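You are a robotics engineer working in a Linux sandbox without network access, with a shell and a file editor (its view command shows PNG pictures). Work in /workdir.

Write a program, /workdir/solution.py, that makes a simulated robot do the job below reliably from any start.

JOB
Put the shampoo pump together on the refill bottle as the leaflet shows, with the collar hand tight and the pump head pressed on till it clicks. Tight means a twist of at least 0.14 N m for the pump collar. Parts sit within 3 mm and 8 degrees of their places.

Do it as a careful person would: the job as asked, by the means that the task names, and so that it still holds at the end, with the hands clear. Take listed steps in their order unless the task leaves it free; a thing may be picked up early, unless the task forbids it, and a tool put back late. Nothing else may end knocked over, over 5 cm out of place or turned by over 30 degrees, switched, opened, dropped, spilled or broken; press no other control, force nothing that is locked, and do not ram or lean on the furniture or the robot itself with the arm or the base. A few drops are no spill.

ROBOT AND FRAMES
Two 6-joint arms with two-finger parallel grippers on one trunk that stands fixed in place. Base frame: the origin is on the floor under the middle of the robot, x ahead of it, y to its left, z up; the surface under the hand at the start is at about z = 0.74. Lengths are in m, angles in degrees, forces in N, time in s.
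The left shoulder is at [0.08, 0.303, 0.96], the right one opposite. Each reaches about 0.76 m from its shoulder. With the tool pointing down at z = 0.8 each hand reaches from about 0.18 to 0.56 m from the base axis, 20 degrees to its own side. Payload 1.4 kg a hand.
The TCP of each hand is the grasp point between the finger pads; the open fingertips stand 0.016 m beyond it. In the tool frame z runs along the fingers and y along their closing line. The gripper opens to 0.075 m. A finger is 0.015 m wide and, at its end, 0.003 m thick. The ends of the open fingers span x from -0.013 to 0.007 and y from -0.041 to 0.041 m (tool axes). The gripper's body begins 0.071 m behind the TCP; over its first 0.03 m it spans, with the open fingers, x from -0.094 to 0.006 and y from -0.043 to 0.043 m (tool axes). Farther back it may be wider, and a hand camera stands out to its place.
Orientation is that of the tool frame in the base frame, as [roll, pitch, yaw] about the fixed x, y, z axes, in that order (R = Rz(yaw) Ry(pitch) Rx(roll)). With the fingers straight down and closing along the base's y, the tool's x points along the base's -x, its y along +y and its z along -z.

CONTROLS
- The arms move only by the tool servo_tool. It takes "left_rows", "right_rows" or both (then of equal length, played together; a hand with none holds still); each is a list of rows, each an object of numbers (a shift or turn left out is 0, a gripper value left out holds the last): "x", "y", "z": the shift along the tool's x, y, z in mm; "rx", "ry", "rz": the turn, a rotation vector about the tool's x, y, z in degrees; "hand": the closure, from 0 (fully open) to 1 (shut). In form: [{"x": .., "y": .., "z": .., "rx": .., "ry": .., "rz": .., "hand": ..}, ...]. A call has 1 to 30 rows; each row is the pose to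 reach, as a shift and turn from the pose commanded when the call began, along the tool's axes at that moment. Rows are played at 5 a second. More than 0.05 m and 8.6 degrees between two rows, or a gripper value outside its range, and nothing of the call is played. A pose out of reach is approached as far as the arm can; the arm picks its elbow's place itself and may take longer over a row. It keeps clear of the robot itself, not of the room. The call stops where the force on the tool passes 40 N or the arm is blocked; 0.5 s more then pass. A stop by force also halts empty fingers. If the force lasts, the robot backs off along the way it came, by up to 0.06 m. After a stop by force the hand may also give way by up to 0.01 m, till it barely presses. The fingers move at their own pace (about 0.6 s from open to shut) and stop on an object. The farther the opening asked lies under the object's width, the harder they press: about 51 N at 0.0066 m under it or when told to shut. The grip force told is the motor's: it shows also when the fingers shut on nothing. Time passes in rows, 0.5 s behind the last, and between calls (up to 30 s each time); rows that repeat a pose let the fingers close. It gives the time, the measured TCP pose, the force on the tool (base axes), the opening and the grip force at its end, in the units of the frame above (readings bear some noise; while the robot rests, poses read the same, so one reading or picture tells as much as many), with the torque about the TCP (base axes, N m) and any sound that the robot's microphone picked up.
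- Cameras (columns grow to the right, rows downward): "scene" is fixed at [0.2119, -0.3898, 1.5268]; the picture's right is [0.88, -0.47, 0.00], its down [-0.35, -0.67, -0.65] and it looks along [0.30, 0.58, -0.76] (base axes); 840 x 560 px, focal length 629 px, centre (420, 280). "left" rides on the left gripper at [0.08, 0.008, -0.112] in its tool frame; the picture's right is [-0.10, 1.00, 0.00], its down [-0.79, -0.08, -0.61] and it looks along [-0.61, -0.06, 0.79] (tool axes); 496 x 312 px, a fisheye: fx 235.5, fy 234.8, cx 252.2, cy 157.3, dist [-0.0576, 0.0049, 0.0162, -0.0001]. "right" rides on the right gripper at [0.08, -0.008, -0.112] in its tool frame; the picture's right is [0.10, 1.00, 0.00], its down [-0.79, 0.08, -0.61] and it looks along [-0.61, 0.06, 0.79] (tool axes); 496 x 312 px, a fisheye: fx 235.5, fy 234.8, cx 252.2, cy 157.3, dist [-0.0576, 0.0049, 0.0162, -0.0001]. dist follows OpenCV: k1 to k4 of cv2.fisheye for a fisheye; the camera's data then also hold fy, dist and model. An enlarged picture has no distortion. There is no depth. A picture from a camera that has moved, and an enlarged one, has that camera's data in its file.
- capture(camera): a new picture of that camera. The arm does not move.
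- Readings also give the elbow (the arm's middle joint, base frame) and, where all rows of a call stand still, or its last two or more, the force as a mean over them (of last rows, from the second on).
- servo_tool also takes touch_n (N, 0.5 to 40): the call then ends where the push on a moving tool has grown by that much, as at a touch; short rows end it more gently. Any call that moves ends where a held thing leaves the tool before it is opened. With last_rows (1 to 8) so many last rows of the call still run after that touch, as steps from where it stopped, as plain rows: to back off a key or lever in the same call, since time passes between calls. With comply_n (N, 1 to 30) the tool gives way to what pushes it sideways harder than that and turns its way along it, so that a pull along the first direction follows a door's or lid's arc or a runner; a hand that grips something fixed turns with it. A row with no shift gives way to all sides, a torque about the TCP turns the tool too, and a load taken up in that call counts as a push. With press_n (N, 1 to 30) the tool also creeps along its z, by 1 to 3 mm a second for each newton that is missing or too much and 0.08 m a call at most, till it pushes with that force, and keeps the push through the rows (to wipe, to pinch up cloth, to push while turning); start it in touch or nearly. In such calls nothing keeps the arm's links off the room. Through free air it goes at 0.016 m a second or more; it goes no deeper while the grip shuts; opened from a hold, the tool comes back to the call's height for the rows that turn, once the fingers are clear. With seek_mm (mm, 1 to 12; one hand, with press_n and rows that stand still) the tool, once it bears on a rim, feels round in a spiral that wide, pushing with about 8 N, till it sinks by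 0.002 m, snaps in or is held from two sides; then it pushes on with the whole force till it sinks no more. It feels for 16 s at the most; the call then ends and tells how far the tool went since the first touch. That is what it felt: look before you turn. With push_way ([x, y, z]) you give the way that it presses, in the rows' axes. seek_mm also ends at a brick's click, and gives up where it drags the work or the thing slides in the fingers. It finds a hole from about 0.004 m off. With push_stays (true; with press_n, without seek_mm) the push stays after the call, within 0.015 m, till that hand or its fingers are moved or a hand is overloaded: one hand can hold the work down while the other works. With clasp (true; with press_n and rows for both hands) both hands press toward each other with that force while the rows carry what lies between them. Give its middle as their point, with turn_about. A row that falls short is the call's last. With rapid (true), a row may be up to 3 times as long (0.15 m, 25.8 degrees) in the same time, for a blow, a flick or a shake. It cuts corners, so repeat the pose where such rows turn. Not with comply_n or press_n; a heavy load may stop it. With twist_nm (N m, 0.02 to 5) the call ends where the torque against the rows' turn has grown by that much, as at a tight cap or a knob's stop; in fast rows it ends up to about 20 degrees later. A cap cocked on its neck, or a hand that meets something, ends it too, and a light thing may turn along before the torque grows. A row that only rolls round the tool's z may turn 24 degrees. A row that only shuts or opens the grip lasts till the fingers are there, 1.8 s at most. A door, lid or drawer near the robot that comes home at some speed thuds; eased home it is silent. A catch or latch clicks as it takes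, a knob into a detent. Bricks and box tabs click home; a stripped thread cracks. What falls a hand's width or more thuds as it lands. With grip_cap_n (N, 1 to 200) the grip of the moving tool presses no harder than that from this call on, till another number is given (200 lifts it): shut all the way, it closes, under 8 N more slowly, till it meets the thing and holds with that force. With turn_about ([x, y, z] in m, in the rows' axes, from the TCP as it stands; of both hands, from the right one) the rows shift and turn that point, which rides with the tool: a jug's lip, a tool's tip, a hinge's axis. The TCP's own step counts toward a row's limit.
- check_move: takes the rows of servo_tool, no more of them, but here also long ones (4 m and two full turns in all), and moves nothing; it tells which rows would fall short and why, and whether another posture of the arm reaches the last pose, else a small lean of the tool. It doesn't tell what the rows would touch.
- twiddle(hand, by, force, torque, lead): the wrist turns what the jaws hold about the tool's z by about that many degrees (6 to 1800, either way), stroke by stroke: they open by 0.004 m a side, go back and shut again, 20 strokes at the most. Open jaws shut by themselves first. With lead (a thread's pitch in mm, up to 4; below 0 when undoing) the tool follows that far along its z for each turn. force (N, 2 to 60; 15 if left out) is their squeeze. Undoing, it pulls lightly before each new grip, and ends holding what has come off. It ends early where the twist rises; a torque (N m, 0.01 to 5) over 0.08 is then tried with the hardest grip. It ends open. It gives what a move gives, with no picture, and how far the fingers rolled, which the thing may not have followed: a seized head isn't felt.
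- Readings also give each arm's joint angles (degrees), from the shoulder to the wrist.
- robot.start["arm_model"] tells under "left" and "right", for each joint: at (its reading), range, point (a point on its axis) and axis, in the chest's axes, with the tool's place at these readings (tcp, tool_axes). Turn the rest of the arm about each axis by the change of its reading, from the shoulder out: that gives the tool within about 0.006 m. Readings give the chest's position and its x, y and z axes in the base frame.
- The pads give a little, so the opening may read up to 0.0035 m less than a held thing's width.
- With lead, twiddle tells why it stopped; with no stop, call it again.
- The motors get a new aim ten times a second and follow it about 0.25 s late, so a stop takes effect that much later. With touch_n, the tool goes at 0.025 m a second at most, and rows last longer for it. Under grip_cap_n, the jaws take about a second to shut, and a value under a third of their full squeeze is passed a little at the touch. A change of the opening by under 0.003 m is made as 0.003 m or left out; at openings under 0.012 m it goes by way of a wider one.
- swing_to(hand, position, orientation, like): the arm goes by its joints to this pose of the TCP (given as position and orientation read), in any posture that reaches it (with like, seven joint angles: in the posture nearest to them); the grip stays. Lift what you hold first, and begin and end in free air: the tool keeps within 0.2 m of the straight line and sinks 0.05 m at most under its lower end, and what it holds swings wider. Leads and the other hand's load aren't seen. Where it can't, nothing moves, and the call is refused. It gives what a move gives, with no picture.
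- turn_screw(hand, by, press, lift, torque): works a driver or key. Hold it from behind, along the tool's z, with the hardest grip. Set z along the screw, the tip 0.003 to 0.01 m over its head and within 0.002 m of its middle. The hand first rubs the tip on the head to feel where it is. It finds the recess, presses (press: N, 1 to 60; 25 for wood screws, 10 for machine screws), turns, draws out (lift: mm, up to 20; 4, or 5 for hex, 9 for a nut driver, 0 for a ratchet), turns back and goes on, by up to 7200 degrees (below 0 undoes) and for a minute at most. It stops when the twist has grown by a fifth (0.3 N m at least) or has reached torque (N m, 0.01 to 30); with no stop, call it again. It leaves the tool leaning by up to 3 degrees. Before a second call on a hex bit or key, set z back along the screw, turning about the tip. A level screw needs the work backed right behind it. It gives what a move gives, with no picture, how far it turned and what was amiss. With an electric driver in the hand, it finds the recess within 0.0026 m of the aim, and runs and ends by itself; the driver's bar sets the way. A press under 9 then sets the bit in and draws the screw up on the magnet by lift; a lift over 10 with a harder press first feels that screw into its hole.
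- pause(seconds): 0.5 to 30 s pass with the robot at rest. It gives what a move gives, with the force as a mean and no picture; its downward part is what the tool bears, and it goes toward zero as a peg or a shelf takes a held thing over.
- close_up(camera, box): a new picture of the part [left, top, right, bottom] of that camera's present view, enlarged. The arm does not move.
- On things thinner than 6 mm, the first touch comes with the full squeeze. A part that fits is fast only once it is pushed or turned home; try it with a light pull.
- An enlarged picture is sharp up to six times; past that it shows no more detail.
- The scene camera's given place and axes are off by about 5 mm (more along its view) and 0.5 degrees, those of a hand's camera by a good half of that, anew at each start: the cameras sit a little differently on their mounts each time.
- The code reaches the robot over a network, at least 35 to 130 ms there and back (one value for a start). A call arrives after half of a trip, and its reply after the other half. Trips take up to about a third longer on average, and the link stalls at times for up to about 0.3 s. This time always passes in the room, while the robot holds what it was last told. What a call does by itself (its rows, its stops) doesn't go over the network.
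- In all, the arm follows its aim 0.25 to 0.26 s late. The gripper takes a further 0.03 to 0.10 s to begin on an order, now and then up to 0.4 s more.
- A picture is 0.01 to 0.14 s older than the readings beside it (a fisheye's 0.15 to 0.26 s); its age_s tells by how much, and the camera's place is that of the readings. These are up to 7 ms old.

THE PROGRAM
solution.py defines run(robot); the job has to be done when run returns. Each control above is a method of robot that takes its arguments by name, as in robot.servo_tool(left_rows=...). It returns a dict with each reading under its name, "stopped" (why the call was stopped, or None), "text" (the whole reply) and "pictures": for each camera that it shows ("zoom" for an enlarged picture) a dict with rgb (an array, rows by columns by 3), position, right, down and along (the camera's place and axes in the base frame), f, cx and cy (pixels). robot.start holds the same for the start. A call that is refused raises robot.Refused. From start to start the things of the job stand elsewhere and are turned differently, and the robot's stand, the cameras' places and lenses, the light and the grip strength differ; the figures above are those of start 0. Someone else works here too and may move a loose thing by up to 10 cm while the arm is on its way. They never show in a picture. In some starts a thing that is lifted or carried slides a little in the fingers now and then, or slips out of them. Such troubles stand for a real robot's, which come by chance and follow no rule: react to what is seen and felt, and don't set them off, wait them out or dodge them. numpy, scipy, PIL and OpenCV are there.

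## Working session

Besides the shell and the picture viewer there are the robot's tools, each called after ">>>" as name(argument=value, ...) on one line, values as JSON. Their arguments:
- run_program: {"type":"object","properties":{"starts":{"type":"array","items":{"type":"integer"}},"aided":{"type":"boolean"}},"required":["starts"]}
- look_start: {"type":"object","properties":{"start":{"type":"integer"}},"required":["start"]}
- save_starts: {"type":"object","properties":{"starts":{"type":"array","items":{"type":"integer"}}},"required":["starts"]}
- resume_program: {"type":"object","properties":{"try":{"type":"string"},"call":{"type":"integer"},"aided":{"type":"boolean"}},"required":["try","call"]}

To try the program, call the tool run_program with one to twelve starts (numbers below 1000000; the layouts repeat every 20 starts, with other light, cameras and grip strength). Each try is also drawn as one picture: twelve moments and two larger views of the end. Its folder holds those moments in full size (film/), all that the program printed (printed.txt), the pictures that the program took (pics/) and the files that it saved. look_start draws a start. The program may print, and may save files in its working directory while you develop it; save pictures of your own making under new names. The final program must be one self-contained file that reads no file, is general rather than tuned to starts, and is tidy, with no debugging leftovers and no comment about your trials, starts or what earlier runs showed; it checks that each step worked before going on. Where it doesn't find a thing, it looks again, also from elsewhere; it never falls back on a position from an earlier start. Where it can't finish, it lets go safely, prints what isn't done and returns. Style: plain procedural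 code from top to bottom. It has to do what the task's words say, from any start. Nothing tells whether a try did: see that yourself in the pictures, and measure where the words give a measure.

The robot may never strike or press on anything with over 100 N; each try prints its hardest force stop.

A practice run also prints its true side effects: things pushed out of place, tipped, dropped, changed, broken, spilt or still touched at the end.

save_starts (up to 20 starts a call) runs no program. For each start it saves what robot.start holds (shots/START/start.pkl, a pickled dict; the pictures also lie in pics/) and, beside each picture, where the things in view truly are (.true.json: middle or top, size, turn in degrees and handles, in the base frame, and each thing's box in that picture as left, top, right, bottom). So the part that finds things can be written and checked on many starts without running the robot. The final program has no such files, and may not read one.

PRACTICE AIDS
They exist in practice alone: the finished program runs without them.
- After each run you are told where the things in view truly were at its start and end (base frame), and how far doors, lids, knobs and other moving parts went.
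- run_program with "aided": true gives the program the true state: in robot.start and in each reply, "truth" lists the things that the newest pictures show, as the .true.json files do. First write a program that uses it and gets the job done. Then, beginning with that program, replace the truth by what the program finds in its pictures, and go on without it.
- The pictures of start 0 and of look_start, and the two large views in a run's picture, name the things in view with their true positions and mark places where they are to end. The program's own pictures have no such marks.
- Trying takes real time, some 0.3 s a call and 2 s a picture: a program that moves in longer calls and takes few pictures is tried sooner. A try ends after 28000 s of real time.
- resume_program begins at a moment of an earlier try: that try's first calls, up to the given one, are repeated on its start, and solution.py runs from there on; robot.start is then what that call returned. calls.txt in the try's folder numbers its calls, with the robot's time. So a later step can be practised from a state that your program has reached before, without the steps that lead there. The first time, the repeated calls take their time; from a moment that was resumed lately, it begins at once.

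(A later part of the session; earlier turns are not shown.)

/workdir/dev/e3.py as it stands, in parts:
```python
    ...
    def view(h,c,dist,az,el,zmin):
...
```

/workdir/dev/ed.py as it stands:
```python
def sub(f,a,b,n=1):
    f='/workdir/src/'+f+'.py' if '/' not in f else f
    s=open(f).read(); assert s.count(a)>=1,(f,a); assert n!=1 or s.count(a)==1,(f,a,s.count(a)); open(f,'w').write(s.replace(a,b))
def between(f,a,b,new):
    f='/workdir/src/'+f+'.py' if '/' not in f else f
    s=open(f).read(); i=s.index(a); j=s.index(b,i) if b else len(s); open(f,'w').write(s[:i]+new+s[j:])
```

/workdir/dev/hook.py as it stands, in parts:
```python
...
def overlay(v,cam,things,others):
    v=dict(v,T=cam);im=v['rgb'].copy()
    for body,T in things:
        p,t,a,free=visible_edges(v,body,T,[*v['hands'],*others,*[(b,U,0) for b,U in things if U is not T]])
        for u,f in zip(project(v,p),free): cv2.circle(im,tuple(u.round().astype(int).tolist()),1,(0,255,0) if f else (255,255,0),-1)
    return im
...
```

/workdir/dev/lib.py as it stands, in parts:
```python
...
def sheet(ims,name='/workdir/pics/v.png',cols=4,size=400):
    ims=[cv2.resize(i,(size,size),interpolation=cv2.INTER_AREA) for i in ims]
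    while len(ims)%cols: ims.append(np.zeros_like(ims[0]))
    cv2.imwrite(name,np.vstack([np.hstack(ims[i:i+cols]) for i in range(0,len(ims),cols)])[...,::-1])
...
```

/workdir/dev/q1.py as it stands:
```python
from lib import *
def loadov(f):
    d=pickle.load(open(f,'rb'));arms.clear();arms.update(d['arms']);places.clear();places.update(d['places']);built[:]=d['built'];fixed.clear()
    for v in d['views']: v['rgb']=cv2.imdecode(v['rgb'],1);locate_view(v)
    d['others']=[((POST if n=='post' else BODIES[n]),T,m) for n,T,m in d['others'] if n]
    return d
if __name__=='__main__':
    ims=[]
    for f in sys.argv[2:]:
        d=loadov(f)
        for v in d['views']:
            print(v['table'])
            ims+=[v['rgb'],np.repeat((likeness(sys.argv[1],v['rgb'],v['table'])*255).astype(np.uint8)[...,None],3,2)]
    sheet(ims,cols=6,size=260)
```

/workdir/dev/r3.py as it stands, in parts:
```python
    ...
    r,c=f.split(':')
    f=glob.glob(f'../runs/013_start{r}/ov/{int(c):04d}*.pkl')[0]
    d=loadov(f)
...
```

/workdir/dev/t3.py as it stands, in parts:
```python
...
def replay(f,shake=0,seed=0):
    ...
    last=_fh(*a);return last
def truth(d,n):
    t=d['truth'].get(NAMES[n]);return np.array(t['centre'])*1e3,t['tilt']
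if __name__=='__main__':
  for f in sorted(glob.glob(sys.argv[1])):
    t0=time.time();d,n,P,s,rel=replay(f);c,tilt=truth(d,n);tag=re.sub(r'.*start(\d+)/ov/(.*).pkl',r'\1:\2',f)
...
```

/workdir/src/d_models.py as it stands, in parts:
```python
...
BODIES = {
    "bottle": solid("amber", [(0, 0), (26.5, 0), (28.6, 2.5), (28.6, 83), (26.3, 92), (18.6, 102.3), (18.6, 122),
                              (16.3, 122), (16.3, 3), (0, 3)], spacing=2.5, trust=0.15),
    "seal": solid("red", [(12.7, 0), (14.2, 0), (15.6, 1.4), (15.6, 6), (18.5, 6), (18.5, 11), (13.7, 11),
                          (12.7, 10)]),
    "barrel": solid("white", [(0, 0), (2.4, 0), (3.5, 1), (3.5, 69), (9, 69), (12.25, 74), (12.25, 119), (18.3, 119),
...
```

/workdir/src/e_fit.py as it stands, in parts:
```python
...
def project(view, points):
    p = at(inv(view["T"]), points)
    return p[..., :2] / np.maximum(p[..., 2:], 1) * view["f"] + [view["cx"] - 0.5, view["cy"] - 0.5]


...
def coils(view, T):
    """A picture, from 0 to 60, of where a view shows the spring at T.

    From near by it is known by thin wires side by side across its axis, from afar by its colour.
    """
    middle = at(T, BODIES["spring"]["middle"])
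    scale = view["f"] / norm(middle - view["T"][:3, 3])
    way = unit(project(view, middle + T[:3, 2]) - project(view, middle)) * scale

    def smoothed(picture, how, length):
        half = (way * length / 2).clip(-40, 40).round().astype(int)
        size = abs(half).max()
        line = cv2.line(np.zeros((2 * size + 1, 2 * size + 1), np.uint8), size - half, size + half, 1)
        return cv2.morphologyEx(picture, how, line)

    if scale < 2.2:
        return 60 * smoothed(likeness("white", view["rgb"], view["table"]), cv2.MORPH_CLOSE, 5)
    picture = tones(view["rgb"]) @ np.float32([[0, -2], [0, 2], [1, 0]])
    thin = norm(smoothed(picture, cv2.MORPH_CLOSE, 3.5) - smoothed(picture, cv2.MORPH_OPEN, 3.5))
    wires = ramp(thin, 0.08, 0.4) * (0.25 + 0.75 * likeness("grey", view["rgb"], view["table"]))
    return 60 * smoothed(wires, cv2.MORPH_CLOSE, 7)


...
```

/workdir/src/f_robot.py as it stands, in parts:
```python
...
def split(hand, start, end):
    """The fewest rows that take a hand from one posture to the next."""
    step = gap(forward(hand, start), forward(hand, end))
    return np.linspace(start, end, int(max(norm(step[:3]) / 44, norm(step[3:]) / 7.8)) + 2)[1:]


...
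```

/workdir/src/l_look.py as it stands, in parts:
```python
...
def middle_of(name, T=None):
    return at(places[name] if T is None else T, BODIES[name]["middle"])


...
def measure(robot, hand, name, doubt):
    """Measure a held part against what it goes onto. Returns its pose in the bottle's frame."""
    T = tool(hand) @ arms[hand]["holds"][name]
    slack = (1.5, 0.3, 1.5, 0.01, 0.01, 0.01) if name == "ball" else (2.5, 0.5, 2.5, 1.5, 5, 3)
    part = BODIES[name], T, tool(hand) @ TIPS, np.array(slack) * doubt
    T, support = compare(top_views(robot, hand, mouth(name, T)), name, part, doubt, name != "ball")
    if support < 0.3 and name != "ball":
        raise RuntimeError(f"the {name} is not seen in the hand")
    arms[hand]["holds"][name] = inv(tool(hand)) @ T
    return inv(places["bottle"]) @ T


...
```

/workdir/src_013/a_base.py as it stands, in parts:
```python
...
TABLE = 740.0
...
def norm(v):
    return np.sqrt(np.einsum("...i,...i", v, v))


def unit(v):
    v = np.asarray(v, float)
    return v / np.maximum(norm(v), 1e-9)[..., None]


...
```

```bash
cd /workdir/dev && sed -i 's/^def truth/import lib;lib.fit_hard=fit_hard\ndef truth/' t3.py && export OMP_NUM_THREADS=1; python3 t3.py '../runs/013_start*/ov/*fit_spring_b*.pkl' 2>&1 | cut -c1-200
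```

```text
< truncated: earlier output is in /tmp/bash_jobs.1000/035271f690c7/stdout >
ottle: 0.83, spring: 0.38} old {spring: 0.55, barrel: 0.86} err [-3.7 -1.6  0.3] tilt 1 true 157 z 145 t 6.4
3:0336_fit_spring_barrel 2 {bottle: 0.84, spring: 0.39} old {spring: 0.55, barrel: 0.88} err [-1.9 -1.7  0.1] tilt 2 true 157 z 146 t 6.1
3:0339_fit_spring_barrel 2 {bottle: 0.79, spring: 0.52} old {spring: 0.50, barrel: 0.89} err [-2.6 -1.2 -0.5] tilt 1 true 159 z 139 t 6.3
3:0342_fit_spring_barrel 2 {bottle: 0.80, spring: 0.51} old {spring: 0.53, barrel: 0.85} err [-2.9 -0.5  0.3] tilt 3 true 159 z 144 t 6.2
3:0349_fit_spring_barrel 2 {bottle: 0.83, spring: 0.37} old {spring: 0.45, barrel: 0.88} err [-2.9 -2.2 -0.1] tilt 1 true 151 z 146 t 5.2
3:0353_fit_spring_barrel 2 {bottle: 0.80, spring: 0.40} old {spring: 0.48, barrel: 0.86} err [-3.2 -1.4  0.3] tilt 1 true 156 z 146 t 5.8
3:0356_fit_spring_barrel 2 {bottle: 0.79, spring: 0.61} old {spring: 0.42, barrel: 0.88} err [-1.5  0.3 -1.5] tilt 13 true 158 z 138 t 3.0
3:0374_fit_spring_barrel 2 {bottle: 0.84, spring: 0.53} old {spring: 0.66, barrel: 0.89} err [-2.8 -0.7  0.9] tilt 2 true 156 z 150 t 5.9
3:0377_fit_spring_barrel 2 {bottle: 0.83, spring: 0.52} old {spring: 0.71, barrel: 0.87} err [-1.4 -0.9  0.5] tilt 2 true 156 z 148 t 10.4
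3:0380_fit_spring_barrel 2 {bottle: 0.81, spring: 0.59} old {spring: 0.54, barrel: 0.80} err [-1.  -0.9  1.1] tilt 1 true 159 z 138 t 0.8
3:0383_fit_spring_barrel 2 {bottle: 0.80, spring: 0.50} old {spring: 0.67, barrel: 0.83} err [-1.6 -0.7  0.4] tilt 4 true 159 z 146 t 6.4
3:0387_fit_spring_barrel 2 {bottle: 0.82, spring: 0.47} old {spring: 0.66, barrel: 0.86} err [-1.3 -2.2  0.9] tilt 2 true 156 z 148 t 6.7
3:0390_fit_spring_barrel 2 {bottle: 0.81, spring: 0.53} old {spring: 0.55, barrel: 0.85} err [-1.8 -2.2  2. ] tilt 4 true 158 z 139 t 6.7
3:0393_fit_spring_barrel 2 {bottle: 0.82, spring: 0.49} old {spring: 0.65, barrel: 0.82} err [-0.9 -2.2  0.5] tilt 4 true 158 z 145 t 7.6
3:0398_fit_spring_barrel 2 {bottle: 0.84, spring: 0.52} old {spring: 0.62, barrel: 0.82} err [-1.  -1.5  1.4] tilt 5 true 155 z 148 t 6.6
3:0401_fit_spring_barrel 2 {bottle: 0.83, spring: 0.59} old {spring: 0.54, barrel: 0.86} err [-1.7  1.5 -0. ] tilt 15 true 157 z 139 t 3.5
3:0404_fit_spring_barrel 2 {bottle: 0.83, spring: 0.51} old {spring: 0.60, barrel: 0.80} err [-0.7 -0.5  0.2] tilt 5 true 157 z 143 t 7.9
3:0407_fit_spring_barrel 2 {bottle: 0.82, spring: 0.43} old {spring: 0.63, barrel: 0.84} err [-1.  -1.6  1. ] tilt 1 true 150 z 146 t 5.8
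3:0413_fit_spring_barrel 2 {bottle: 0.83, spring: 0.48} old {spring: 0.68, barrel: 0.83} err [-0.7 -1.5  0.9] tilt 2 true 154 z 147 t 5.4
3:0416_fit_spring_barrel 2 {bottle: 0.81, spring: 0.63} old {spring: 0.53, barrel: 0.86} err [-1.8 -3.5  1.4] tilt 16 true 157 z 140 t 3.3
3:0419_fit_spring_barrel 2 {bottle: 0.81, spring: 0.49} old {spring: 0.58, barrel: 0.85} err [-0.6 -0.5  0.9] tilt 4 true 157 z 143 t 6.2
3:0423_fit_spring_barrel 2 {bottle: 0.82, spring: 0.54} old {spring: 0.65, barrel: 0.86} err [-1.2 -0.8  1.1] tilt 4 true 155 z 147 t 6.6
3:0426_fit_spring_barrel 2 {bottle: 0.83, spring: 0.55} old {spring: 0.55, barrel: 0.86} err [-0.4  1.   0.3] tilt 10 true 156 z 139 t 6.2
3:0444_fit_spring_barrel 2 {bottle: 0.82, spring: 0.52} old {spring: 0.59, barrel: 0.92} err [-0.2 -3.   2.6] tilt 21 true 153 z 151 t 6.0
3:0448_fit_spring_barrel 2 {bottle: 0.82, spring: 0.57} old {spring: 0.56, barrel: 0.86} err [ 0.3  1.9 -0.4] tilt 0 true 178 z 148 t 7.7
3:0452_fit_spring_barrel 2 {bottle: 0.85, spring: 0.44} old {spring: 0.59, barrel: 0.88} err [ 0.3  0.6 -0.2] tilt 1 true 174 z 149 t 6.8
3:0455_fit_spring_barrel 2 {bottle: 0.86, spring: 0.48} old {spring: 0.55, barrel: 0.91} err [0.2 1.1 0.1] tilt 2 true 178 z 151 t 8.5
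3:0458_fit_spring_barrel 2 {bottle: 0.85, spring: 0.53} old {spring: 0.52, barrel: 0.88} err [-0.1  1.9 -0.1] tilt 1 true 179 z 148 t 6.8
3:0464_fit_spring_barrel 2 {bottle: 0.84, spring: 0.53} old {spring: 0.49, barrel: 0.84} err [ 0.   2.6 -0.6] tilt 0 true 176 z 147 t 5.9
3:0467_fit_spring_barrel
Still running in the background as job /tmp/bash_jobs.1000/035271f690c7 (pid 7860).
```

```bash
kill -- -$(cat /tmp/bash_jobs.1000/035271f690c7/pid); grep -v '^3:0[3-9]' /tmp/bash_jobs.1000/035271f690c7/stdout | cut -c1-170 | head -50; cd /workdir/dev; cat > t4.py <<'EOF'
from t3 import *
ims=[]
for a in sys.argv[1:]:
    r,c=a.split(':');f=glob.glob(f'../runs/013_start{r}/ov/{int(c):04d}*.pkl')[0]
    d,n,P,s,rel=replay(f);print(a,s)
    import t3
    for v in d['views']:
        v=dict(v,T=t3.last[2][v['stand']]);p=middle_of(n,P);u=project(v,p);w=int(34*v['f']/norm(p-v['T'][:3,3]))
        crop=lambda i,k=1:cv2.getRectSubPix(i,(2*w*k,2*w*k),tuple(u.astype(float)*k))
        g=np.repeat((coils(v,P)*4).astype(np.uint8)[...,None],3,2)
        ims+=[crop(v['rgb']),crop(overlay(dict(v,rgb=g),[(BODIES[n],P)]),2)]
sheet(ims,cols=8,size=195)
EOF
OMP_NUM_THREADS=1 python3 t4.py 3:336 3:339 3:374 3:444 3:448 3:464 6:205 11:191
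```

```text
11:0190_fit_spring_barrel 2 {bottle: 0.84, spring: 0.63} old {spring: 0.59, barrel: 0.86} err [-0.4  0.9  0.7] tilt 2 true 1 z 154 t 0.4
11:0197_fit_spring_barrel 2 {bottle: 0.76, spring: 0.61} old {spring: 0.59, barrel: 0.75} err [-1.2  0.9  0. ] tilt 3 true 3 z 146 t 0.4
11:0200_fit_spring_barrel 2 {bottle: 0.81, spring: 0.57} old {spring: 0.61, barrel: 0.82} err [-0.7  0.7  0.8] tilt 2 true 3 z 150 t 5.9
11:0203_fit_spring_barrel 2 {bottle: 0.78, spring: 0.74} old {spring: 0.61, barrel: 0.75} err [-1.8  1.2  0.3] tilt 2 true 3 z 138 t 0.4
11:0206_fit_spring_barrel 2 {bottle: 0.78, spring: 0.64} old {spring: 0.62, barrel: 0.67} err [-0.9  0.5  0.2] tilt 4 true 2 z 148 t 1.9
11:0211_fit_spring_barrel 2 {bottle: 0.77, spring: 0.59} old {spring: 0.60, barrel: 0.86} err [0.2 2.  1. ] tilt 5 true 2 z 149 t 3.0
11:0214_fit_spring_barrel 2 {bottle: 0.76, spring: 0.78} old {spring: 0.57, barrel: 0.87} err [-1.8  1.2 -0.5] tilt 2 true 2 z 139 t 0.4
11:0217_fit_spring_barrel 2 {bottle: 0.82, spring: 0.62} old {spring: 0.66, barrel: 0.77} err [-0.1  0.8  0.5] tilt 3 true 2 z 150 t 4.0
11:0221_fit_spring_barrel 2 {bottle: 0.83, spring: 0.56} old {spring: 0.64, barrel: 0.87} err [-1.   0.5  0.1] tilt 2 true 4 z 147 t 6.5
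11:0225_fit_spring_barrel 2 {bottle: 0.86, spring: 0.64} old {spring: 0.41, barrel: 0.85} err [-0.6  1.4 -0.2] tilt 5 true 11 z 148 t 4.1
11:0228_fit_spring_barrel 2 {bottle: 0.72, spring: 0.60} old {spring: 0.36, barrel: 0.74} err [-0.2  3.6  0.2] tilt 11 true 13 z 139 t 0.4
11:0231_fit_spring_barrel 2 {bottle: 0.83, spring: 0.47} old {spring: 0.52, barrel: 0.88} err [-0.2  0.6 -0.3] tilt 11 true 12 z 142 t 6.5
11:0234_fit_spring_barrel 2 {bottle: 0.82, spring: 0.65} old {spring: 0.69, barrel: 0.89} err [-0.4  0.1  1.1] tilt 1 true 3 z 147 t 0.4
11:0240_fit_spring_barrel 2 {bottle: 0.83, spring: 0.61} old {spring: 0.73, barrel: 0.90} err [-0.8 -0.9 -0.3] tilt 3 true 3 z 147 t 0.4
11:0243_fit_spring_barrel 2 {bottle: 0.86, spring: 0.72} old {spring: 0.53, barrel: 0.94} err [-0.3  1.9 -0.1] tilt 5 true 6 z 138 t 0.5
11:0246_fit_spring_barrel 2 {bottle: 0.82, spring: 0.63} old {spring: 0.47, barrel: 0.62} err [-0.2  1.2  0.3] tilt 4 true 6 z 148 t 0.4
11:0251_fit_spring_barrel 2 {bottle: 0.85, spring: 0.53} old {spring: 0.72, barrel: 0.90} err [0.3 0.2 0. ] tilt 4 true 6 z 148 t 6.3
11:0258_fit_spring_barrel 2 {bottle: 0.86, spring: 0.61} old {spring: 0.44, barrel: 0.87} err [ 1.2  3.  -0.1] tilt 1 true 14 z 147 t 0.4
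11:0261_fit_spring_barrel 2 {bottle: 0.83, spring: 0.66} old {spring: 0.42, barrel: 0.85} err [2.1 6.  2.3] tilt 2 true 13 z 141 t 0.4
11:0279_fit_spring_barrel 2 {bottle: 0.90, spring: 0.69} old {spring: 0.63, barrel: 0.88} err [-0.5  0.8 -0.4] tilt 10 true 11 z 148 t 1.0
11:0282_fit_spring_barrel 2 {bottle: 0.68, spring: 0.66} old {spring: 0.35, barrel: 0.74} err [-1.2  5.4  0.2] tilt 11 true 13 z 139 t 0.4
11:0285_fit_spring_barrel 2 {bottle: 0.89, spring: 0.54} old {spring: 0.52, barrel: 0.87} err [-0.2  1.7 -0.5] tilt 9 true 13 z 143 t 6.3
11:0291_fit_spring_barrel 2 {bottle: 0.88, spring: 0.52} old {spring: 0.53, barrel: 0.87} err [0.9 5.1 1. ] tilt 1 true 7 z 146 t 4.7
11:0298_fit_spring_barrel 2 {bottle: 0.83, spring: 0.67} old {spring: 0.55, barrel: 0.84} err [0.3 4.6 0.2] tilt 1 true 8 z 146 t 0.3
11:0301_fit_spring_barrel 2 {bottle: 0.87, spring: 0.60} old {spring: 0.67, barrel: 0.92} err [-0.8  1.   0.3] tilt 7 true 8 z 147 t 2.5
11:0305_fit_spring_barrel 2 {bottle: 0.86, spring: 0.67} old {spring: 0.75, barrel: 0.91} err [-0.6  0.5  0.3] tilt 3 true 0 z 148 t 0.3
11:0311_fit_spring_barrel 2 {bottle: 0.87, spring: 0.77} old {spring: 0.80, barrel: 0.90} err [-0.7  0.5  0.5] tilt 1 true 3 z 148 t 0.3
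11:0314_fit_spring_barrel 2 {bottle: 0.85, spring: 0.61} old {spring: 0.51, barrel: 0.90} err [ 0.1  1.2 -0.8] tilt 3 true 5 z 138 t 0.3
11:0317_fit_spring_barrel 2 {bottle: 0.84, spring: 0.60} old {spring: 0.76, barrel: 0.87} err [-0.8  1.2  0.2] tilt 3 true 4 z 144 t 0.3
11:0321_fit_spring_barrel 2 {bottle: 0.85, spring: 0.74} old {spring: 0.74, barrel: 0.89} err [-1.1  1.2  0.8] tilt 1 true 3 z 150 t 0.3
11:0324_fit_spring_barrel 2 {bottle: 0.83, spring: 0.64} old {spring: 0.63, barrel: 0.91} err [-0.7  1.3  0.2] tilt 2 true 3 z 129 t 0.7
11:0329_fit_spring_barrel 2 {bottle: 0.92, spring: 0.10} old {spring: 0.18, barrel: 0.95} err [-0.1  4.  35.4] tilt 2 true 0 z 131 t 0.3
13:0196_fit_spring_barrel 2 {bottle: 0.75, spring: 0.66} old {spring: 0.57, barrel: 0.56} err [ 0.7 -2.2  0.8] tilt 2 true 1 z 153 t 0.3
13:0202_fit_spring_barrel 2 {bottle: 0.59, spring: 0.62} old {spring: 0.50, barrel: 0.78} err [ 2.3  0.4 -1.1] tilt 1 true 6 z 159 t 0.7
13:0206_fit_spring_barrel 2 {bottle: 0.76, spring: 0.48} old {spring: 0.41, barrel: 0.77} err [  2.6   1.1 -10.2] tilt 6 true 2 z 148 t 4.6
13:0213_fit_spring_barrel 2 {bottle: 0.79, spring: 0.69} old {spring: 0.45, barrel: 0.90} err [ 0.8 -0.5 -0.5] tilt 5 true 7 z 153 t 0.9
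13:0216_fit_spring_barrel 2 {bottle: 0.66, spring: 0.68} old {spring: 0.63, barrel: 0.53} err [-0.1  3.4 -0.3] tilt 7 true 10 z 138 t 0.8
13:0219_fit_spring_barrel 2 {bottle: 0.85, spring: 0.72} old {spring: 0.50, barrel: 0.68} err [0.9 0.6 0.1] tilt 6 true 10 z 156 t 0.8
13:0223_fit_spring_barrel 2 {bottle: 0.84, spring: 0.70} old {spring: 0.66, barrel: 0.93} err [1.4 0.4 0.2] tilt 8 true 15 z 148 t 0.3
13:0228_fit_spring_barrel 2 {bottle: 0.82, spring: 0.66} old {spring: 0.65, barrel: 0.86} err [0.4 0.6 0.6] tilt 9 true 15 z 150 t 0.3
13:0231_fit_spring_barrel 2 {bottle: 0.84, spring: 0.60} old {spring: 0.69, barrel: 0.88} err [0.7 0.1 0.5] tilt 7 true 14 z 149 t 0.3
13:0234_fit_spring_barrel 2 {bottle: 0.67, spring: 0.69} old {spring: 0.48, barrel: 0.77} err [ 0.3  3.7 -0. ] tilt 11 true 16 z 138 t 0.3
13:0237_fit_spring_barrel 2 {bottle: 0.83, spring: 0.67} old {spring: 0.41, barrel: 0.85} err [2.3 3.5 1.2] tilt 12 true 16 z 149 t 1.4
13:0240_fit_spring_barrel 2 {bottle: 0.84, spring: 0.56} old {spring: 0.67, barrel: 0.85} err [ 1.8  2.1 -0.4] tilt 2 true 20 z 148 t 4.5
13:0244_fit_spring_barrel 2 {bottle: 0.89, spring: 0.50} old {spring: 0.62, barrel: 0.88} err [ 1.5  0.5 -0.8] tilt 2 true 29 z 148 t 6.0
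13:0251_fit_spring_barrel 2 {bottle: 0.89, spring: 0.54} old {spring: 0.58, barrel: 0.84} err [ 4.9  6.9 -2.1] tilt 2 true 32 z 149 t 6.3
13:0254_fit_spring_barrel 2 {bottle: 0.73, spring: 0.54} old {spring: 0.54, barrel: 0.66} err [ 4.9 11.8 -2.8] tilt 0 true 33 z 138 t 5.6
13:0257_fit_spring_barrel 2 {bottle: 0.93, spring: 0.37} old {spring: 0.51, barrel: 0.68} err [2.8 2.5 0.5] tilt 8 true 33 z 148 t 4.4
13:0264_fit_spring_barrel 2 {bottle: 0.81, spring: 0.48} old {spring: 0.52, barrel: 0.85} err [2.  1.1 2.6] tilt 5 true 42 z 150 t 4.8
13:0269_fit_spring_barrel 2 {bottle: 0.81, spring: 0.56} old {spring: 0.54, barrel: 0.85} err [1.8 0.8 2.5] tilt 8 true 42 z 148 t 4.9
3:336 {'bottle': np.float64(0.8447473526228931), 'spring': np.float64(0.3861444562334906)}
3:339 {'bottle': np.float64(0.7918721295835822), 'spring': np.float64(0.5175142419834932)}
3:374 {'bottle': np.float64(0.8392912398200922), 'spring': np.float64(0.5311797736871122)}
3:444 {'bottle': np.float64(0.8211132444002391), 'spring': np.float64(0.5223954238721894)}
3:448 {'bottle': np.float64(0.8233018798163599), 'spring': np.float64(0.573710544577499)}
3:464 {'bottle': np.float64(0.8394271201044545), 'spring': np.float64(0.5329767654184252)}Traceback (most recent call last):
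  File "/workdir/dev/t4.py", line 4, in <module>
    r,c=a.split(':');f=glob.glob(f'../runs/013_start{r}/ov/{int(c):04d}*.pkl')[0]
                       ~~~~~~~~~~~~~~~~~~~~~~~~~~~~~~~~~~~~~~~~~~~~~~~~~~~~~~~^^^
IndexError: list index out of range
```

```bash
cd /workdir/dev; OMP_NUM_THREADS=1 python3 t4.py 3:336 3:339 3:448 3:464 11:197 11:203 11:211 11:214 13:213 13:216 13:228 13:234
```

```text
3:336 {'bottle': np.float64(0.8447473526228931), 'spring': np.float64(0.3861444562334906)}
3:339 {'bottle': np.float64(0.7918721295835822), 'spring': np.float64(0.5175142419834932)}
3:448 {'bottle': np.float64(0.8233018798163599), 'spring': np.float64(0.573710544577499)}
3:464 {'bottle': np.float64(0.8394271201044545), 'spring': np.float64(0.5329767654184252)}
11:197 {'bottle': np.float64(0.7636244355767091), 'spring': np.float64(0.6097835652741059)}
11:203 {'bottle': np.float64(0.7775294023450698), 'spring': np.float64(0.7447862703721602)}
11:211 {'bottle': np.float64(0.7684793379453557), 'spring': np.float64(0.593451048590635)}
11:214 {'bottle': np.float64(0.7607795368984589), 'spring': np.float64(0.7810919743317825)}
13:213 {'bottle': np.float64(0.7874818527004631), 'spring': np.float64(0.6948527476617268)}
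13:216 {'bottle': np.float64(0.6574768941356749), 'spring': np.float64(0.6796243305389698)}
13:228 {'bottle': np.float64(0.8241179123310276), 'spring': np.float64(0.6592579068996574)}
13:234 {'bottle': np.float64(0.6725351746519551), 'spring': np.float64(0.6905603871533745)}
```

View /workdir/pics/v.png

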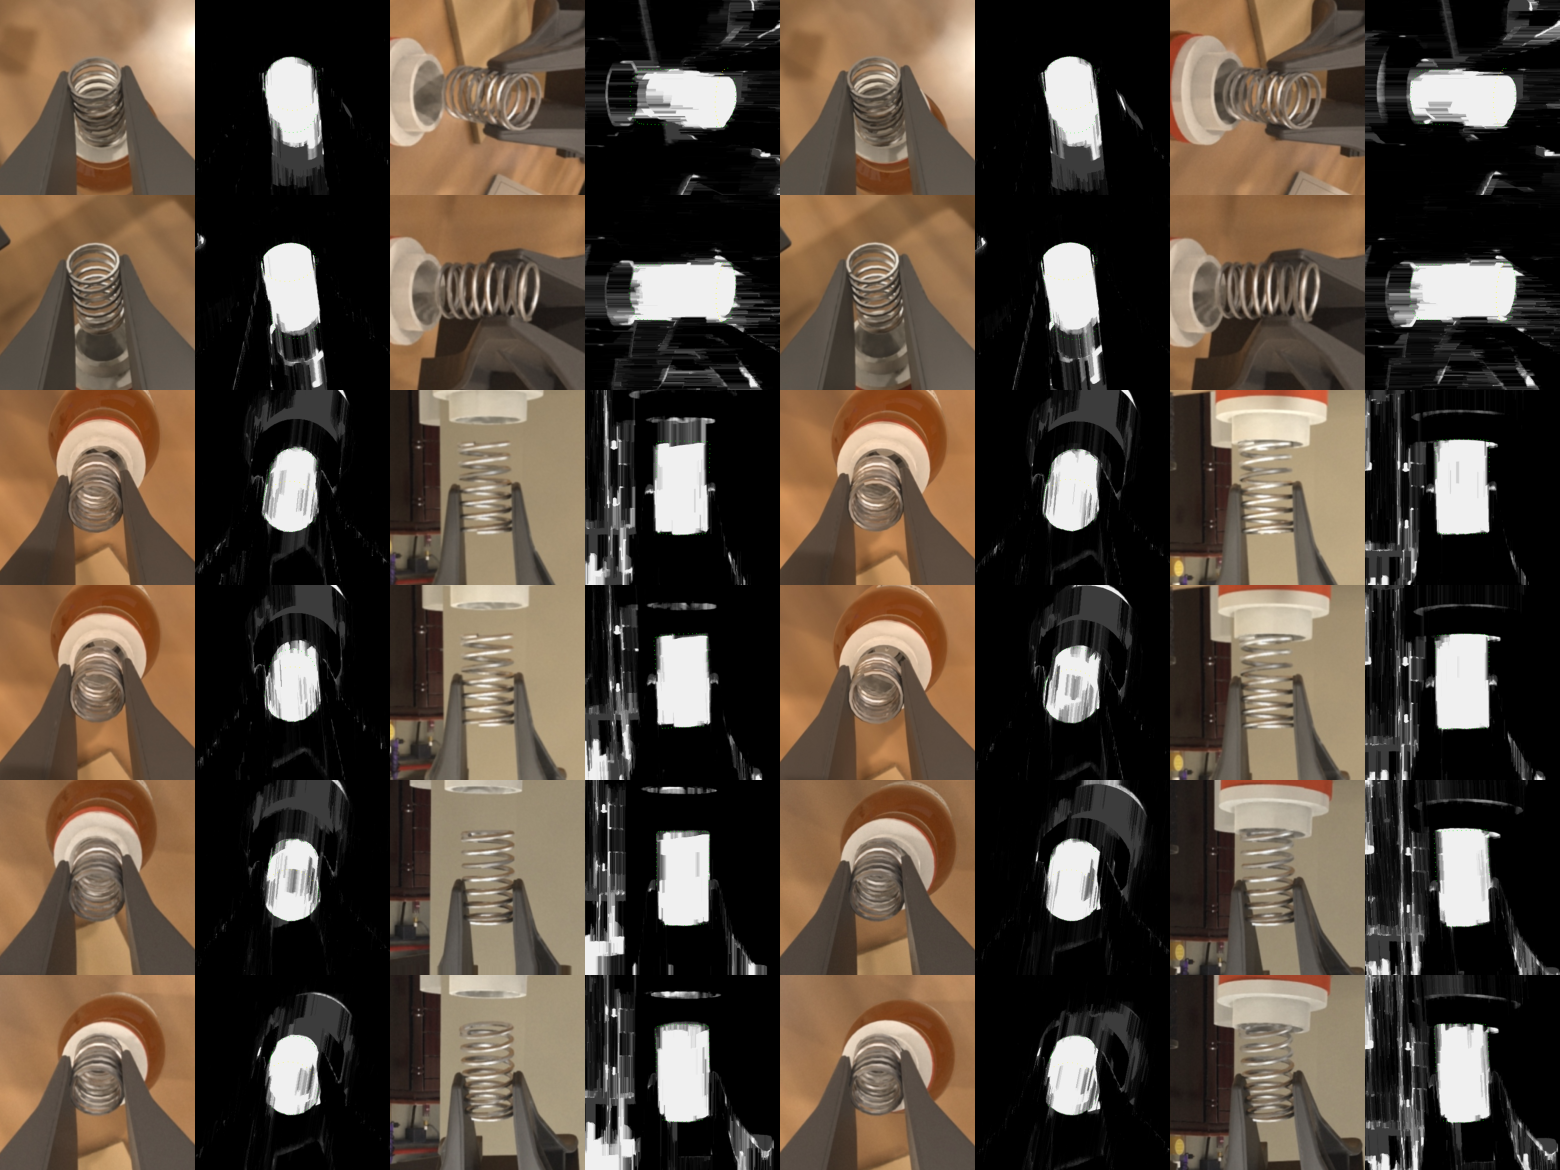

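```bash
cd /workdir && PYTHONPATH=dev python3 - <<'EOF'
from ed import *
sub('e_fit',"    From near by it is known by thin wires side by side across its axis, from afar by its colour.","    Against the table it is known by its colour; higher up, by thin wires side by side across its axis.")
sub('e_fit',"    if scale < 2.2:","    if middle[2] < TABLE + 60:")
sub('e_fit','''    scale = view["f"] / norm(middle - view["T"][:3, 3])
    way = unit(project(view, middle + T[:3, 2]) - project(view, middle)) * scale
''','''    way = unit(project(view, middle + T[:3, 2]) - project(view, middle)) * view["f"] / norm(middle - view["T"][:3, 3])
''')
sub('l_look',"(2.5, 0.5, 2.5, 1.5, 5, 3)","(2.5, 0.5, 2.5, 1.5, 8, 3)")
EOF
cd dev; export OMP_NUM_THREADS=1; sed -i "s/for f in sorted(glob.glob(sys.argv\[1\])):/for f in sorted(glob.glob(sys.argv[1]))[::int(os.environ.get('S',1))]:/" t3.py
(timeout 500 python3 t3.py '../runs/013_start*/ov/*fit_spring.pkl'; S=3 N=2 timeout 400 python3 t3.py '../runs/013_start*/ov/*fit_seal_b*.pkl') > /tmp/a.txt 2>&1 & (S=3 N=2 timeout 250 python3 t3.py '../runs/013_start*/ov/*fit_barrel_*.pkl';S=2 N=2 timeout 250 python3 t3.py '../runs/013_start*/ov/*fit_piston_*.pkl') > /tmp/b.txt 2>&1; wait; cat /tmp/a.txt /tmp/b.txt | cut -c1-170
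```

```text
11:0181_fit_spring {spring: 0.88} old 0.94 err [-2.03 -3.47 -0.9 ] old [-2.13 -3.54 -0.9 ] tilt 1 old 1 true 0
11:0183_fit_spring {spring: 0.81} old 0.82 err [-2.   -3.19 -1.19] old [-2.03 -3.26 -1.12] tilt 1 old 1 true 0
13:0187_fit_spring {spring: 0.77} old 0.95 err [-1.14 -2.65 -0.52] old [-1.23 -2.81 -0.53] tilt 2 old 1 true 0
13:0189_fit_spring {spring: 0.77} old 0.86 err [-1.15 -2.71 -0.81] old [-1.19 -2.83 -0.68] tilt 2 old 2 true 0
3:0269_fit_spring {spring: 0.32} old 0.49 err [ 1.91  2.68 -3.5 ] old [ 1.65  2.59 -3.5 ] tilt 90 old 90 true 90
3:0271_fit_spring {spring: 0.34} old 0.54 err [ 2.08  1.68 -3.65] old [ 1.32  0.74 -3.82] tilt 90 old 90 true 90
6:0195_fit_spring {spring: 0.74} old 0.74 err [ 1.55 -0.91 -1.98] old [ 1.54 -0.87 -1.97] tilt 0 old 0 true 0
6:0197_fit_spring {spring: 0.63} old 0.69 err [-1.76 -2.02 -2.21] old [-1.91 -2.01 -2.25] tilt 1 old 0 true 0
7:0240_fit_spring {spring: 0.46} old 0.69 err [-3.82  3.33  9.21] old [-10.27   2.31  10.17] tilt 48 old 43 true 90
7:0242_fit_spring {spring: 0} old 0.00 err [-10.27   2.31  10.17] old [-10.27   2.31  10.17] tilt 43 old 43 true 90
7:0263_fit_spring {spring: 0} old 0.00 err [-0.54 -1.41 -0.87] old [-0.54 -1.41 -0.87] tilt 89 old 89 true 90
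7:0283_fit_spring {spring: 0} old 0.00 err [ 0.35 -0.93 -3.26] old [ 0.35 -0.93 -3.26] tilt 89 old 89 true 90
7:0303_fit_spring {spring: 0} old 0.00 err [ 0.58 -0.75 -3.32] old [ 0.58 -0.75 -3.32] tilt 90 old 90 true 90
7:0323_fit_spring {spring: 0} old 0.00 err [ 0.48 -0.88 -3.22] old [ 0.48 -0.88 -3.22] tilt 89 old 89 true 90
8:0188_fit_spring {spring: 0.53} old 0.58 err [ 3.68 -1.56 -2.18] old [ 4.98 -1.26 -2.7 ] tilt 88 old 90 true 90
8:0190_fit_spring {spring: 0.53} old 0.62 err [ 6.51 -2.27 -2.34] old [ 6.57 -2.41 -2.32] tilt 90 old 90 true 90
1:0109_fit_seal_bottle 2 {bottle: 0.67, seal: 0.82} old {seal: 0.84, bottle: 0.71} err [-0.4  0.5  0.1] tilt 3 true 2 z 131 0.0 0.0 t 0.4
1:0119_fit_seal_bottle 2 {bottle: 0.70, seal: 0.83} old {seal: 0.85, bottle: 0.75} err [-0.2  0.3  0.2] tilt 0 true 0 z 126 0.0 0.0 t 0.4
1:0129_fit_seal_bottle 2 {bottle: 0.65, seal: 0.79} old {seal: 0.82, bottle: 0.71} err [-0.   0.5  0.7] tilt 0 true 1 z 127 2.3 0.0 t 0.4
1:0140_fit_seal_bottle 2 {bottle: 0.68, seal: 0.81} old {seal: 0.84, bottle: 0.74} err [-0.3  0.7  0.7] tilt 1 true 1 z 127 0.1 0.0 t 0.5
1:0149_fit_seal_bottle 2 {bottle: 0.66, seal: 0.82} old {seal: 0.84, bottle: 0.72} err [-0.1  0.6 -0.1] tilt 0 true 0 z 127 0.0 0.1 t 0.4
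1:0177_fit_seal_bottle 2 {bottle: 0.70, seal: 0.82} old {seal: 0.84, bottle: 0.71} err [0.4 0.2 0.2] tilt 0 true 0 z 130 0.1 0.3 t 0.4
1:0190_fit_seal_bottle 2 {bottle: 0.62, seal: 0.87} old {seal: 0.91, bottle: 0.64} err [0.8 0.9 2.6] tilt 1 true 0 z 118 0.2 0.1 t 0.4
11:0117_fit_seal_bottle 2 {bottle: 0.46, seal: 0.90} old {seal: 0.92, bottle: 0.54} err [0.1 0.8 0.6] tilt 0 true 0 z 117 0.3 0.3 t 6.0
13:0117_fit_seal_bottle 2 {bottle: 0.47, seal: 0.88} old {seal: 0.89, bottle: 0.56} err [ 0.2 -0.6  0.4] tilt 1 true 1 z 117 0.1 0.2 t 7.1
3:0113_fit_seal_bottle 2 {bottle: 0.53, seal: 0.85} old {seal: 0.87, bottle: 0.63} err [0.6 0.  0.4] tilt 0 true 0 z 131 0.0 0.1 t 6.1
3:0123_fit_seal_bottle 2 {bottle: 0.56, seal: 0.88} old {seal: 0.89, bottle: 0.65} err [ 0.1 -0.3  0.7] tilt 0 true 1 z 130 0.0 0.1 t 6.9
3:0135_fit_seal_bottle 2 {bottle: 0.54, seal: 0.85} old {seal: 0.88, bottle: 0.58} err [-1.   0.3  0.3] tilt 0 true 1 z 129 0.0 0.1 t 6.8
3:0148_fit_seal_bottle 2 {bottle: 0.60, seal: 0.87} old {seal: 0.88, bottle: 0.63} err [ 0.4 -0.3 -0.1] tilt 0 true 0 z 130 0.0 0.1 t 0.5
3:0157_fit_seal_bottle 2 {bottle: 0.57, seal: 0.89} old {seal: 0.81, bottle: 0.58} err [-0.3 -1.4  0.2] tilt 1 true 1 z 119 0.0 0.1 t 9.1
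3:0182_fit_seal_bottle 2 {bottle: 0.62, seal: 0.79} old {seal: 0.84, bottle: 0.63} err [-0.1 -0.1 -0.3] tilt 0 true 0 z 131 0.0 0.1 t 0.5
4:0115_fit_seal_bottle 2 {bottle: 0.68, seal: 0.84} old {seal: 0.85, bottle: 0.70} err [ 0.5  0.4 -0. ] tilt 1 true 1 z 131 0.1 0.1 t 0.6
4:0125_fit_seal_bottle 2 {bottle: 0.66, seal: 0.90} old {seal: 0.84, bottle: 0.53} err [-0.6  0.1 -0.2] tilt 1 true 1 z 118 0.1 0.1 t 0.6
4:0136_fit_seal_bottle 2 {bottle: 0.54, seal: 0.79} old {seal: 0.81, bottle: 0.56} err [0.8 0.4 1.1] tilt 0 true 0 z 118 0.2 0.1 t 7.4
6:0116_fit_seal_bottle 2 {bottle: 0.54, seal: 0.78} old {seal: 0.80, bottle: 0.63} err [ 0.1  0.2 -0.1] tilt 0 true 1 z 118 0.1 0.0 t 8.3
7:0146_fit_seal_bottle 2 {bottle: 0.58, seal: 0.81} old {seal: 0.83, bottle: 0.64} err [-0.2 -0.   0.5] tilt 0 true 0 z 129 0.0 0.1 t 5.1
7:0162_fit_seal_bottle 2 {bottle: 0.52, seal: 0.91} old {seal: 0.92, bottle: 0.59} err [-0.5  0.3 -0.5] tilt 0 true 1 z 117 0.1 0.2 t 7.5
8:0113_fit_seal_bottle 2 {bottle: 0.68, seal: 0.85} old {seal: 0.85, bottle: 0.73} err [-0.4  0.1 -0. ] tilt 0 true 0 z 131 0.0 0.1 t 0.7
8:0126_fit_seal_bottle 2 {bottle: 0.64, seal: 0.92} old {seal: 0.94, bottle: 0.65} err [-0.4 -0.5 -0.3] tilt 0 true 0 z 116 0.0 0.1 t 0.4
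11:0132_fit_barrel_seal 2 {bottle: 0.78, barrel: 0.74} old {barrel: 0.74, seal: 0.85} err [-0.8  0.6 -0.5] tilt 1 true 1 z 132 0.1 0.1 t 0.9
11:0141_fit_barrel_seal 2 {bottle: 0.83, barrel: 0.84} old {barrel: 0.79, seal: 0.78} err [ 0.1  0.7 -0.8] tilt 1 true 1 z 42 0.1 0.5 t 0.8
13:0140_fit_barrel_seal 2 {bottle: 0.78, barrel: 0.77} old {barrel: 0.77, seal: 0.85} err [ 0.7 -0.3 -0.6] tilt 0 true 1 z 66 2.1 1.9 t 0.8
13:0149_fit_barrel_seal 2 {bottle: 0.75, barrel: 0.87} old {barrel: 0.87, seal: 0.76} err [-1.6  0.1  0.1] tilt 0 true 1 z 41 0.0 0.3 t 0.8
3:0220_fit_barrel_seal 2 {bottle: 0.85, barrel: 0.80} old {barrel: 0.80, seal: 0.87} err [-0.7 -0.9 -0.1] tilt 1 true 0 z 65 0.0 0.1 t 1.0
6:0136_fit_barrel_seal 2 {bottle: 0.79, barrel: 0.83} old {barrel: 0.84, seal: 0.83} err [ 0.1  0.4 -0.4] tilt 1 true 1 z 137 0.1 0.2 t 0.9
6:0147_fit_barrel_bottle 2 {bottle: 0.63, barrel: 0.91} old {barrel: 0.90, bottle: 0.57} err [-2.  -0.4 -0.3] tilt 1 true 0 z 8 0.0 0.1 t 0.7
7:0200_fit_barrel_seal 2 {bottle: 0.85, barrel: 0.90} old {barrel: 0.89, seal: 0.87} err [ 0.5 -0.9 -0.1] tilt 0 true 1 z 35 0.0 0.0 t 0.9
8:0143_fit_barrel_seal 2 {bottle: 0.85, barrel: 0.70} old {barrel: 0.71, seal: 0.88} err [ 1.5 -0.7  2. ] tilt 0 true 1 z 67 0.1 0.5 t 0.9
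11:0344_fit_piston_barrel 2 {bottle: 0.73, piston: 0.83} old {piston: 0.83, barrel: 0.69} err [-0.2  1.5  0.1] tilt 2 true 2 z 151 0.0 0.0 t 0.8
11:0355_fit_piston_barrel 2 {bottle: 0.74, piston: 0.80} old {piston: 0.82, barrel: 0.72} err [-0.9  1.8 -0.1] tilt 0 true 0 z 148 0.0 0.0 t 0.7
11:0363_fit_piston_barrel 2 {bottle: 0.81, piston: 0.92} old {piston: 0.92, barrel: 0.81} err [-1.   1.6 -0.3] tilt 0 true 0 z 125 0.0 0.1 t 0.7
13:0567_fit_piston_barrel 2 {bottle: 0.75, piston: 0.80} old {piston: 0.83, barrel: 0.80} err [ 1.1 -1.3 -0.3] tilt 0 true 1 z 148 0.0 0.1 t 0.9
13:0573_fit_piston_barrel 2 {bottle: 0.75, piston: 0.86} old {piston: 0.88, barrel: 0.82} err [ 0.8 -0.6  0.2] tilt 0 true 1 z 125 0.0 0.0 t 0.9
3:0504_fit_piston_barrel 2 {bottle: 0.84, piston: 0.89} old {piston: 0.91, barrel: 0.86} err [-0.8  1.6 -0.3] tilt 0 true 1 z 153 0.0 0.1 t 0.8
3:0510_fit_piston_barrel 2 {bottle: 0.83, piston: 0.89} old {piston: 0.89, barrel: 0.86} err [-0.8  1.2 -0.2] tilt 0 true 1 z 125 0.0 0.1 t 0.8
6:0242_fit_piston_barrel 2 {bottle: 0.77, piston: 0.82} old {piston: 0.85, barrel: 0.83} err [ 0.2 -1.2 -0.5] tilt 2 true 1 z 151 0.0 0.1 t 1.0
6:0250_fit_piston_barrel 2 {bottle: 0.74, piston: 0.72} old {piston: 0.75, barrel: 0.81} err [-0.9 -1.4 -0.1] tilt 1 true 1 z 125 0.0 0.1 t 0.9
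8:0230_fit_piston_barrel 2 {bottle: 0.78, piston: 0.90} old {piston: 0.92, barrel: 0.86} err [-1.3 -0.8 -0.5] tilt 2 true 2 z 149 0.0 0.1 t 0.9
8:0239_fit_piston_barrel 2 {bottle: 0.78, piston: 0.79} old {piston: 0.76, barrel: 0.81} err [-2.  -1.3 -0.1] tilt 1 true 0 z 125 0.0 0.3 t 1.0
```

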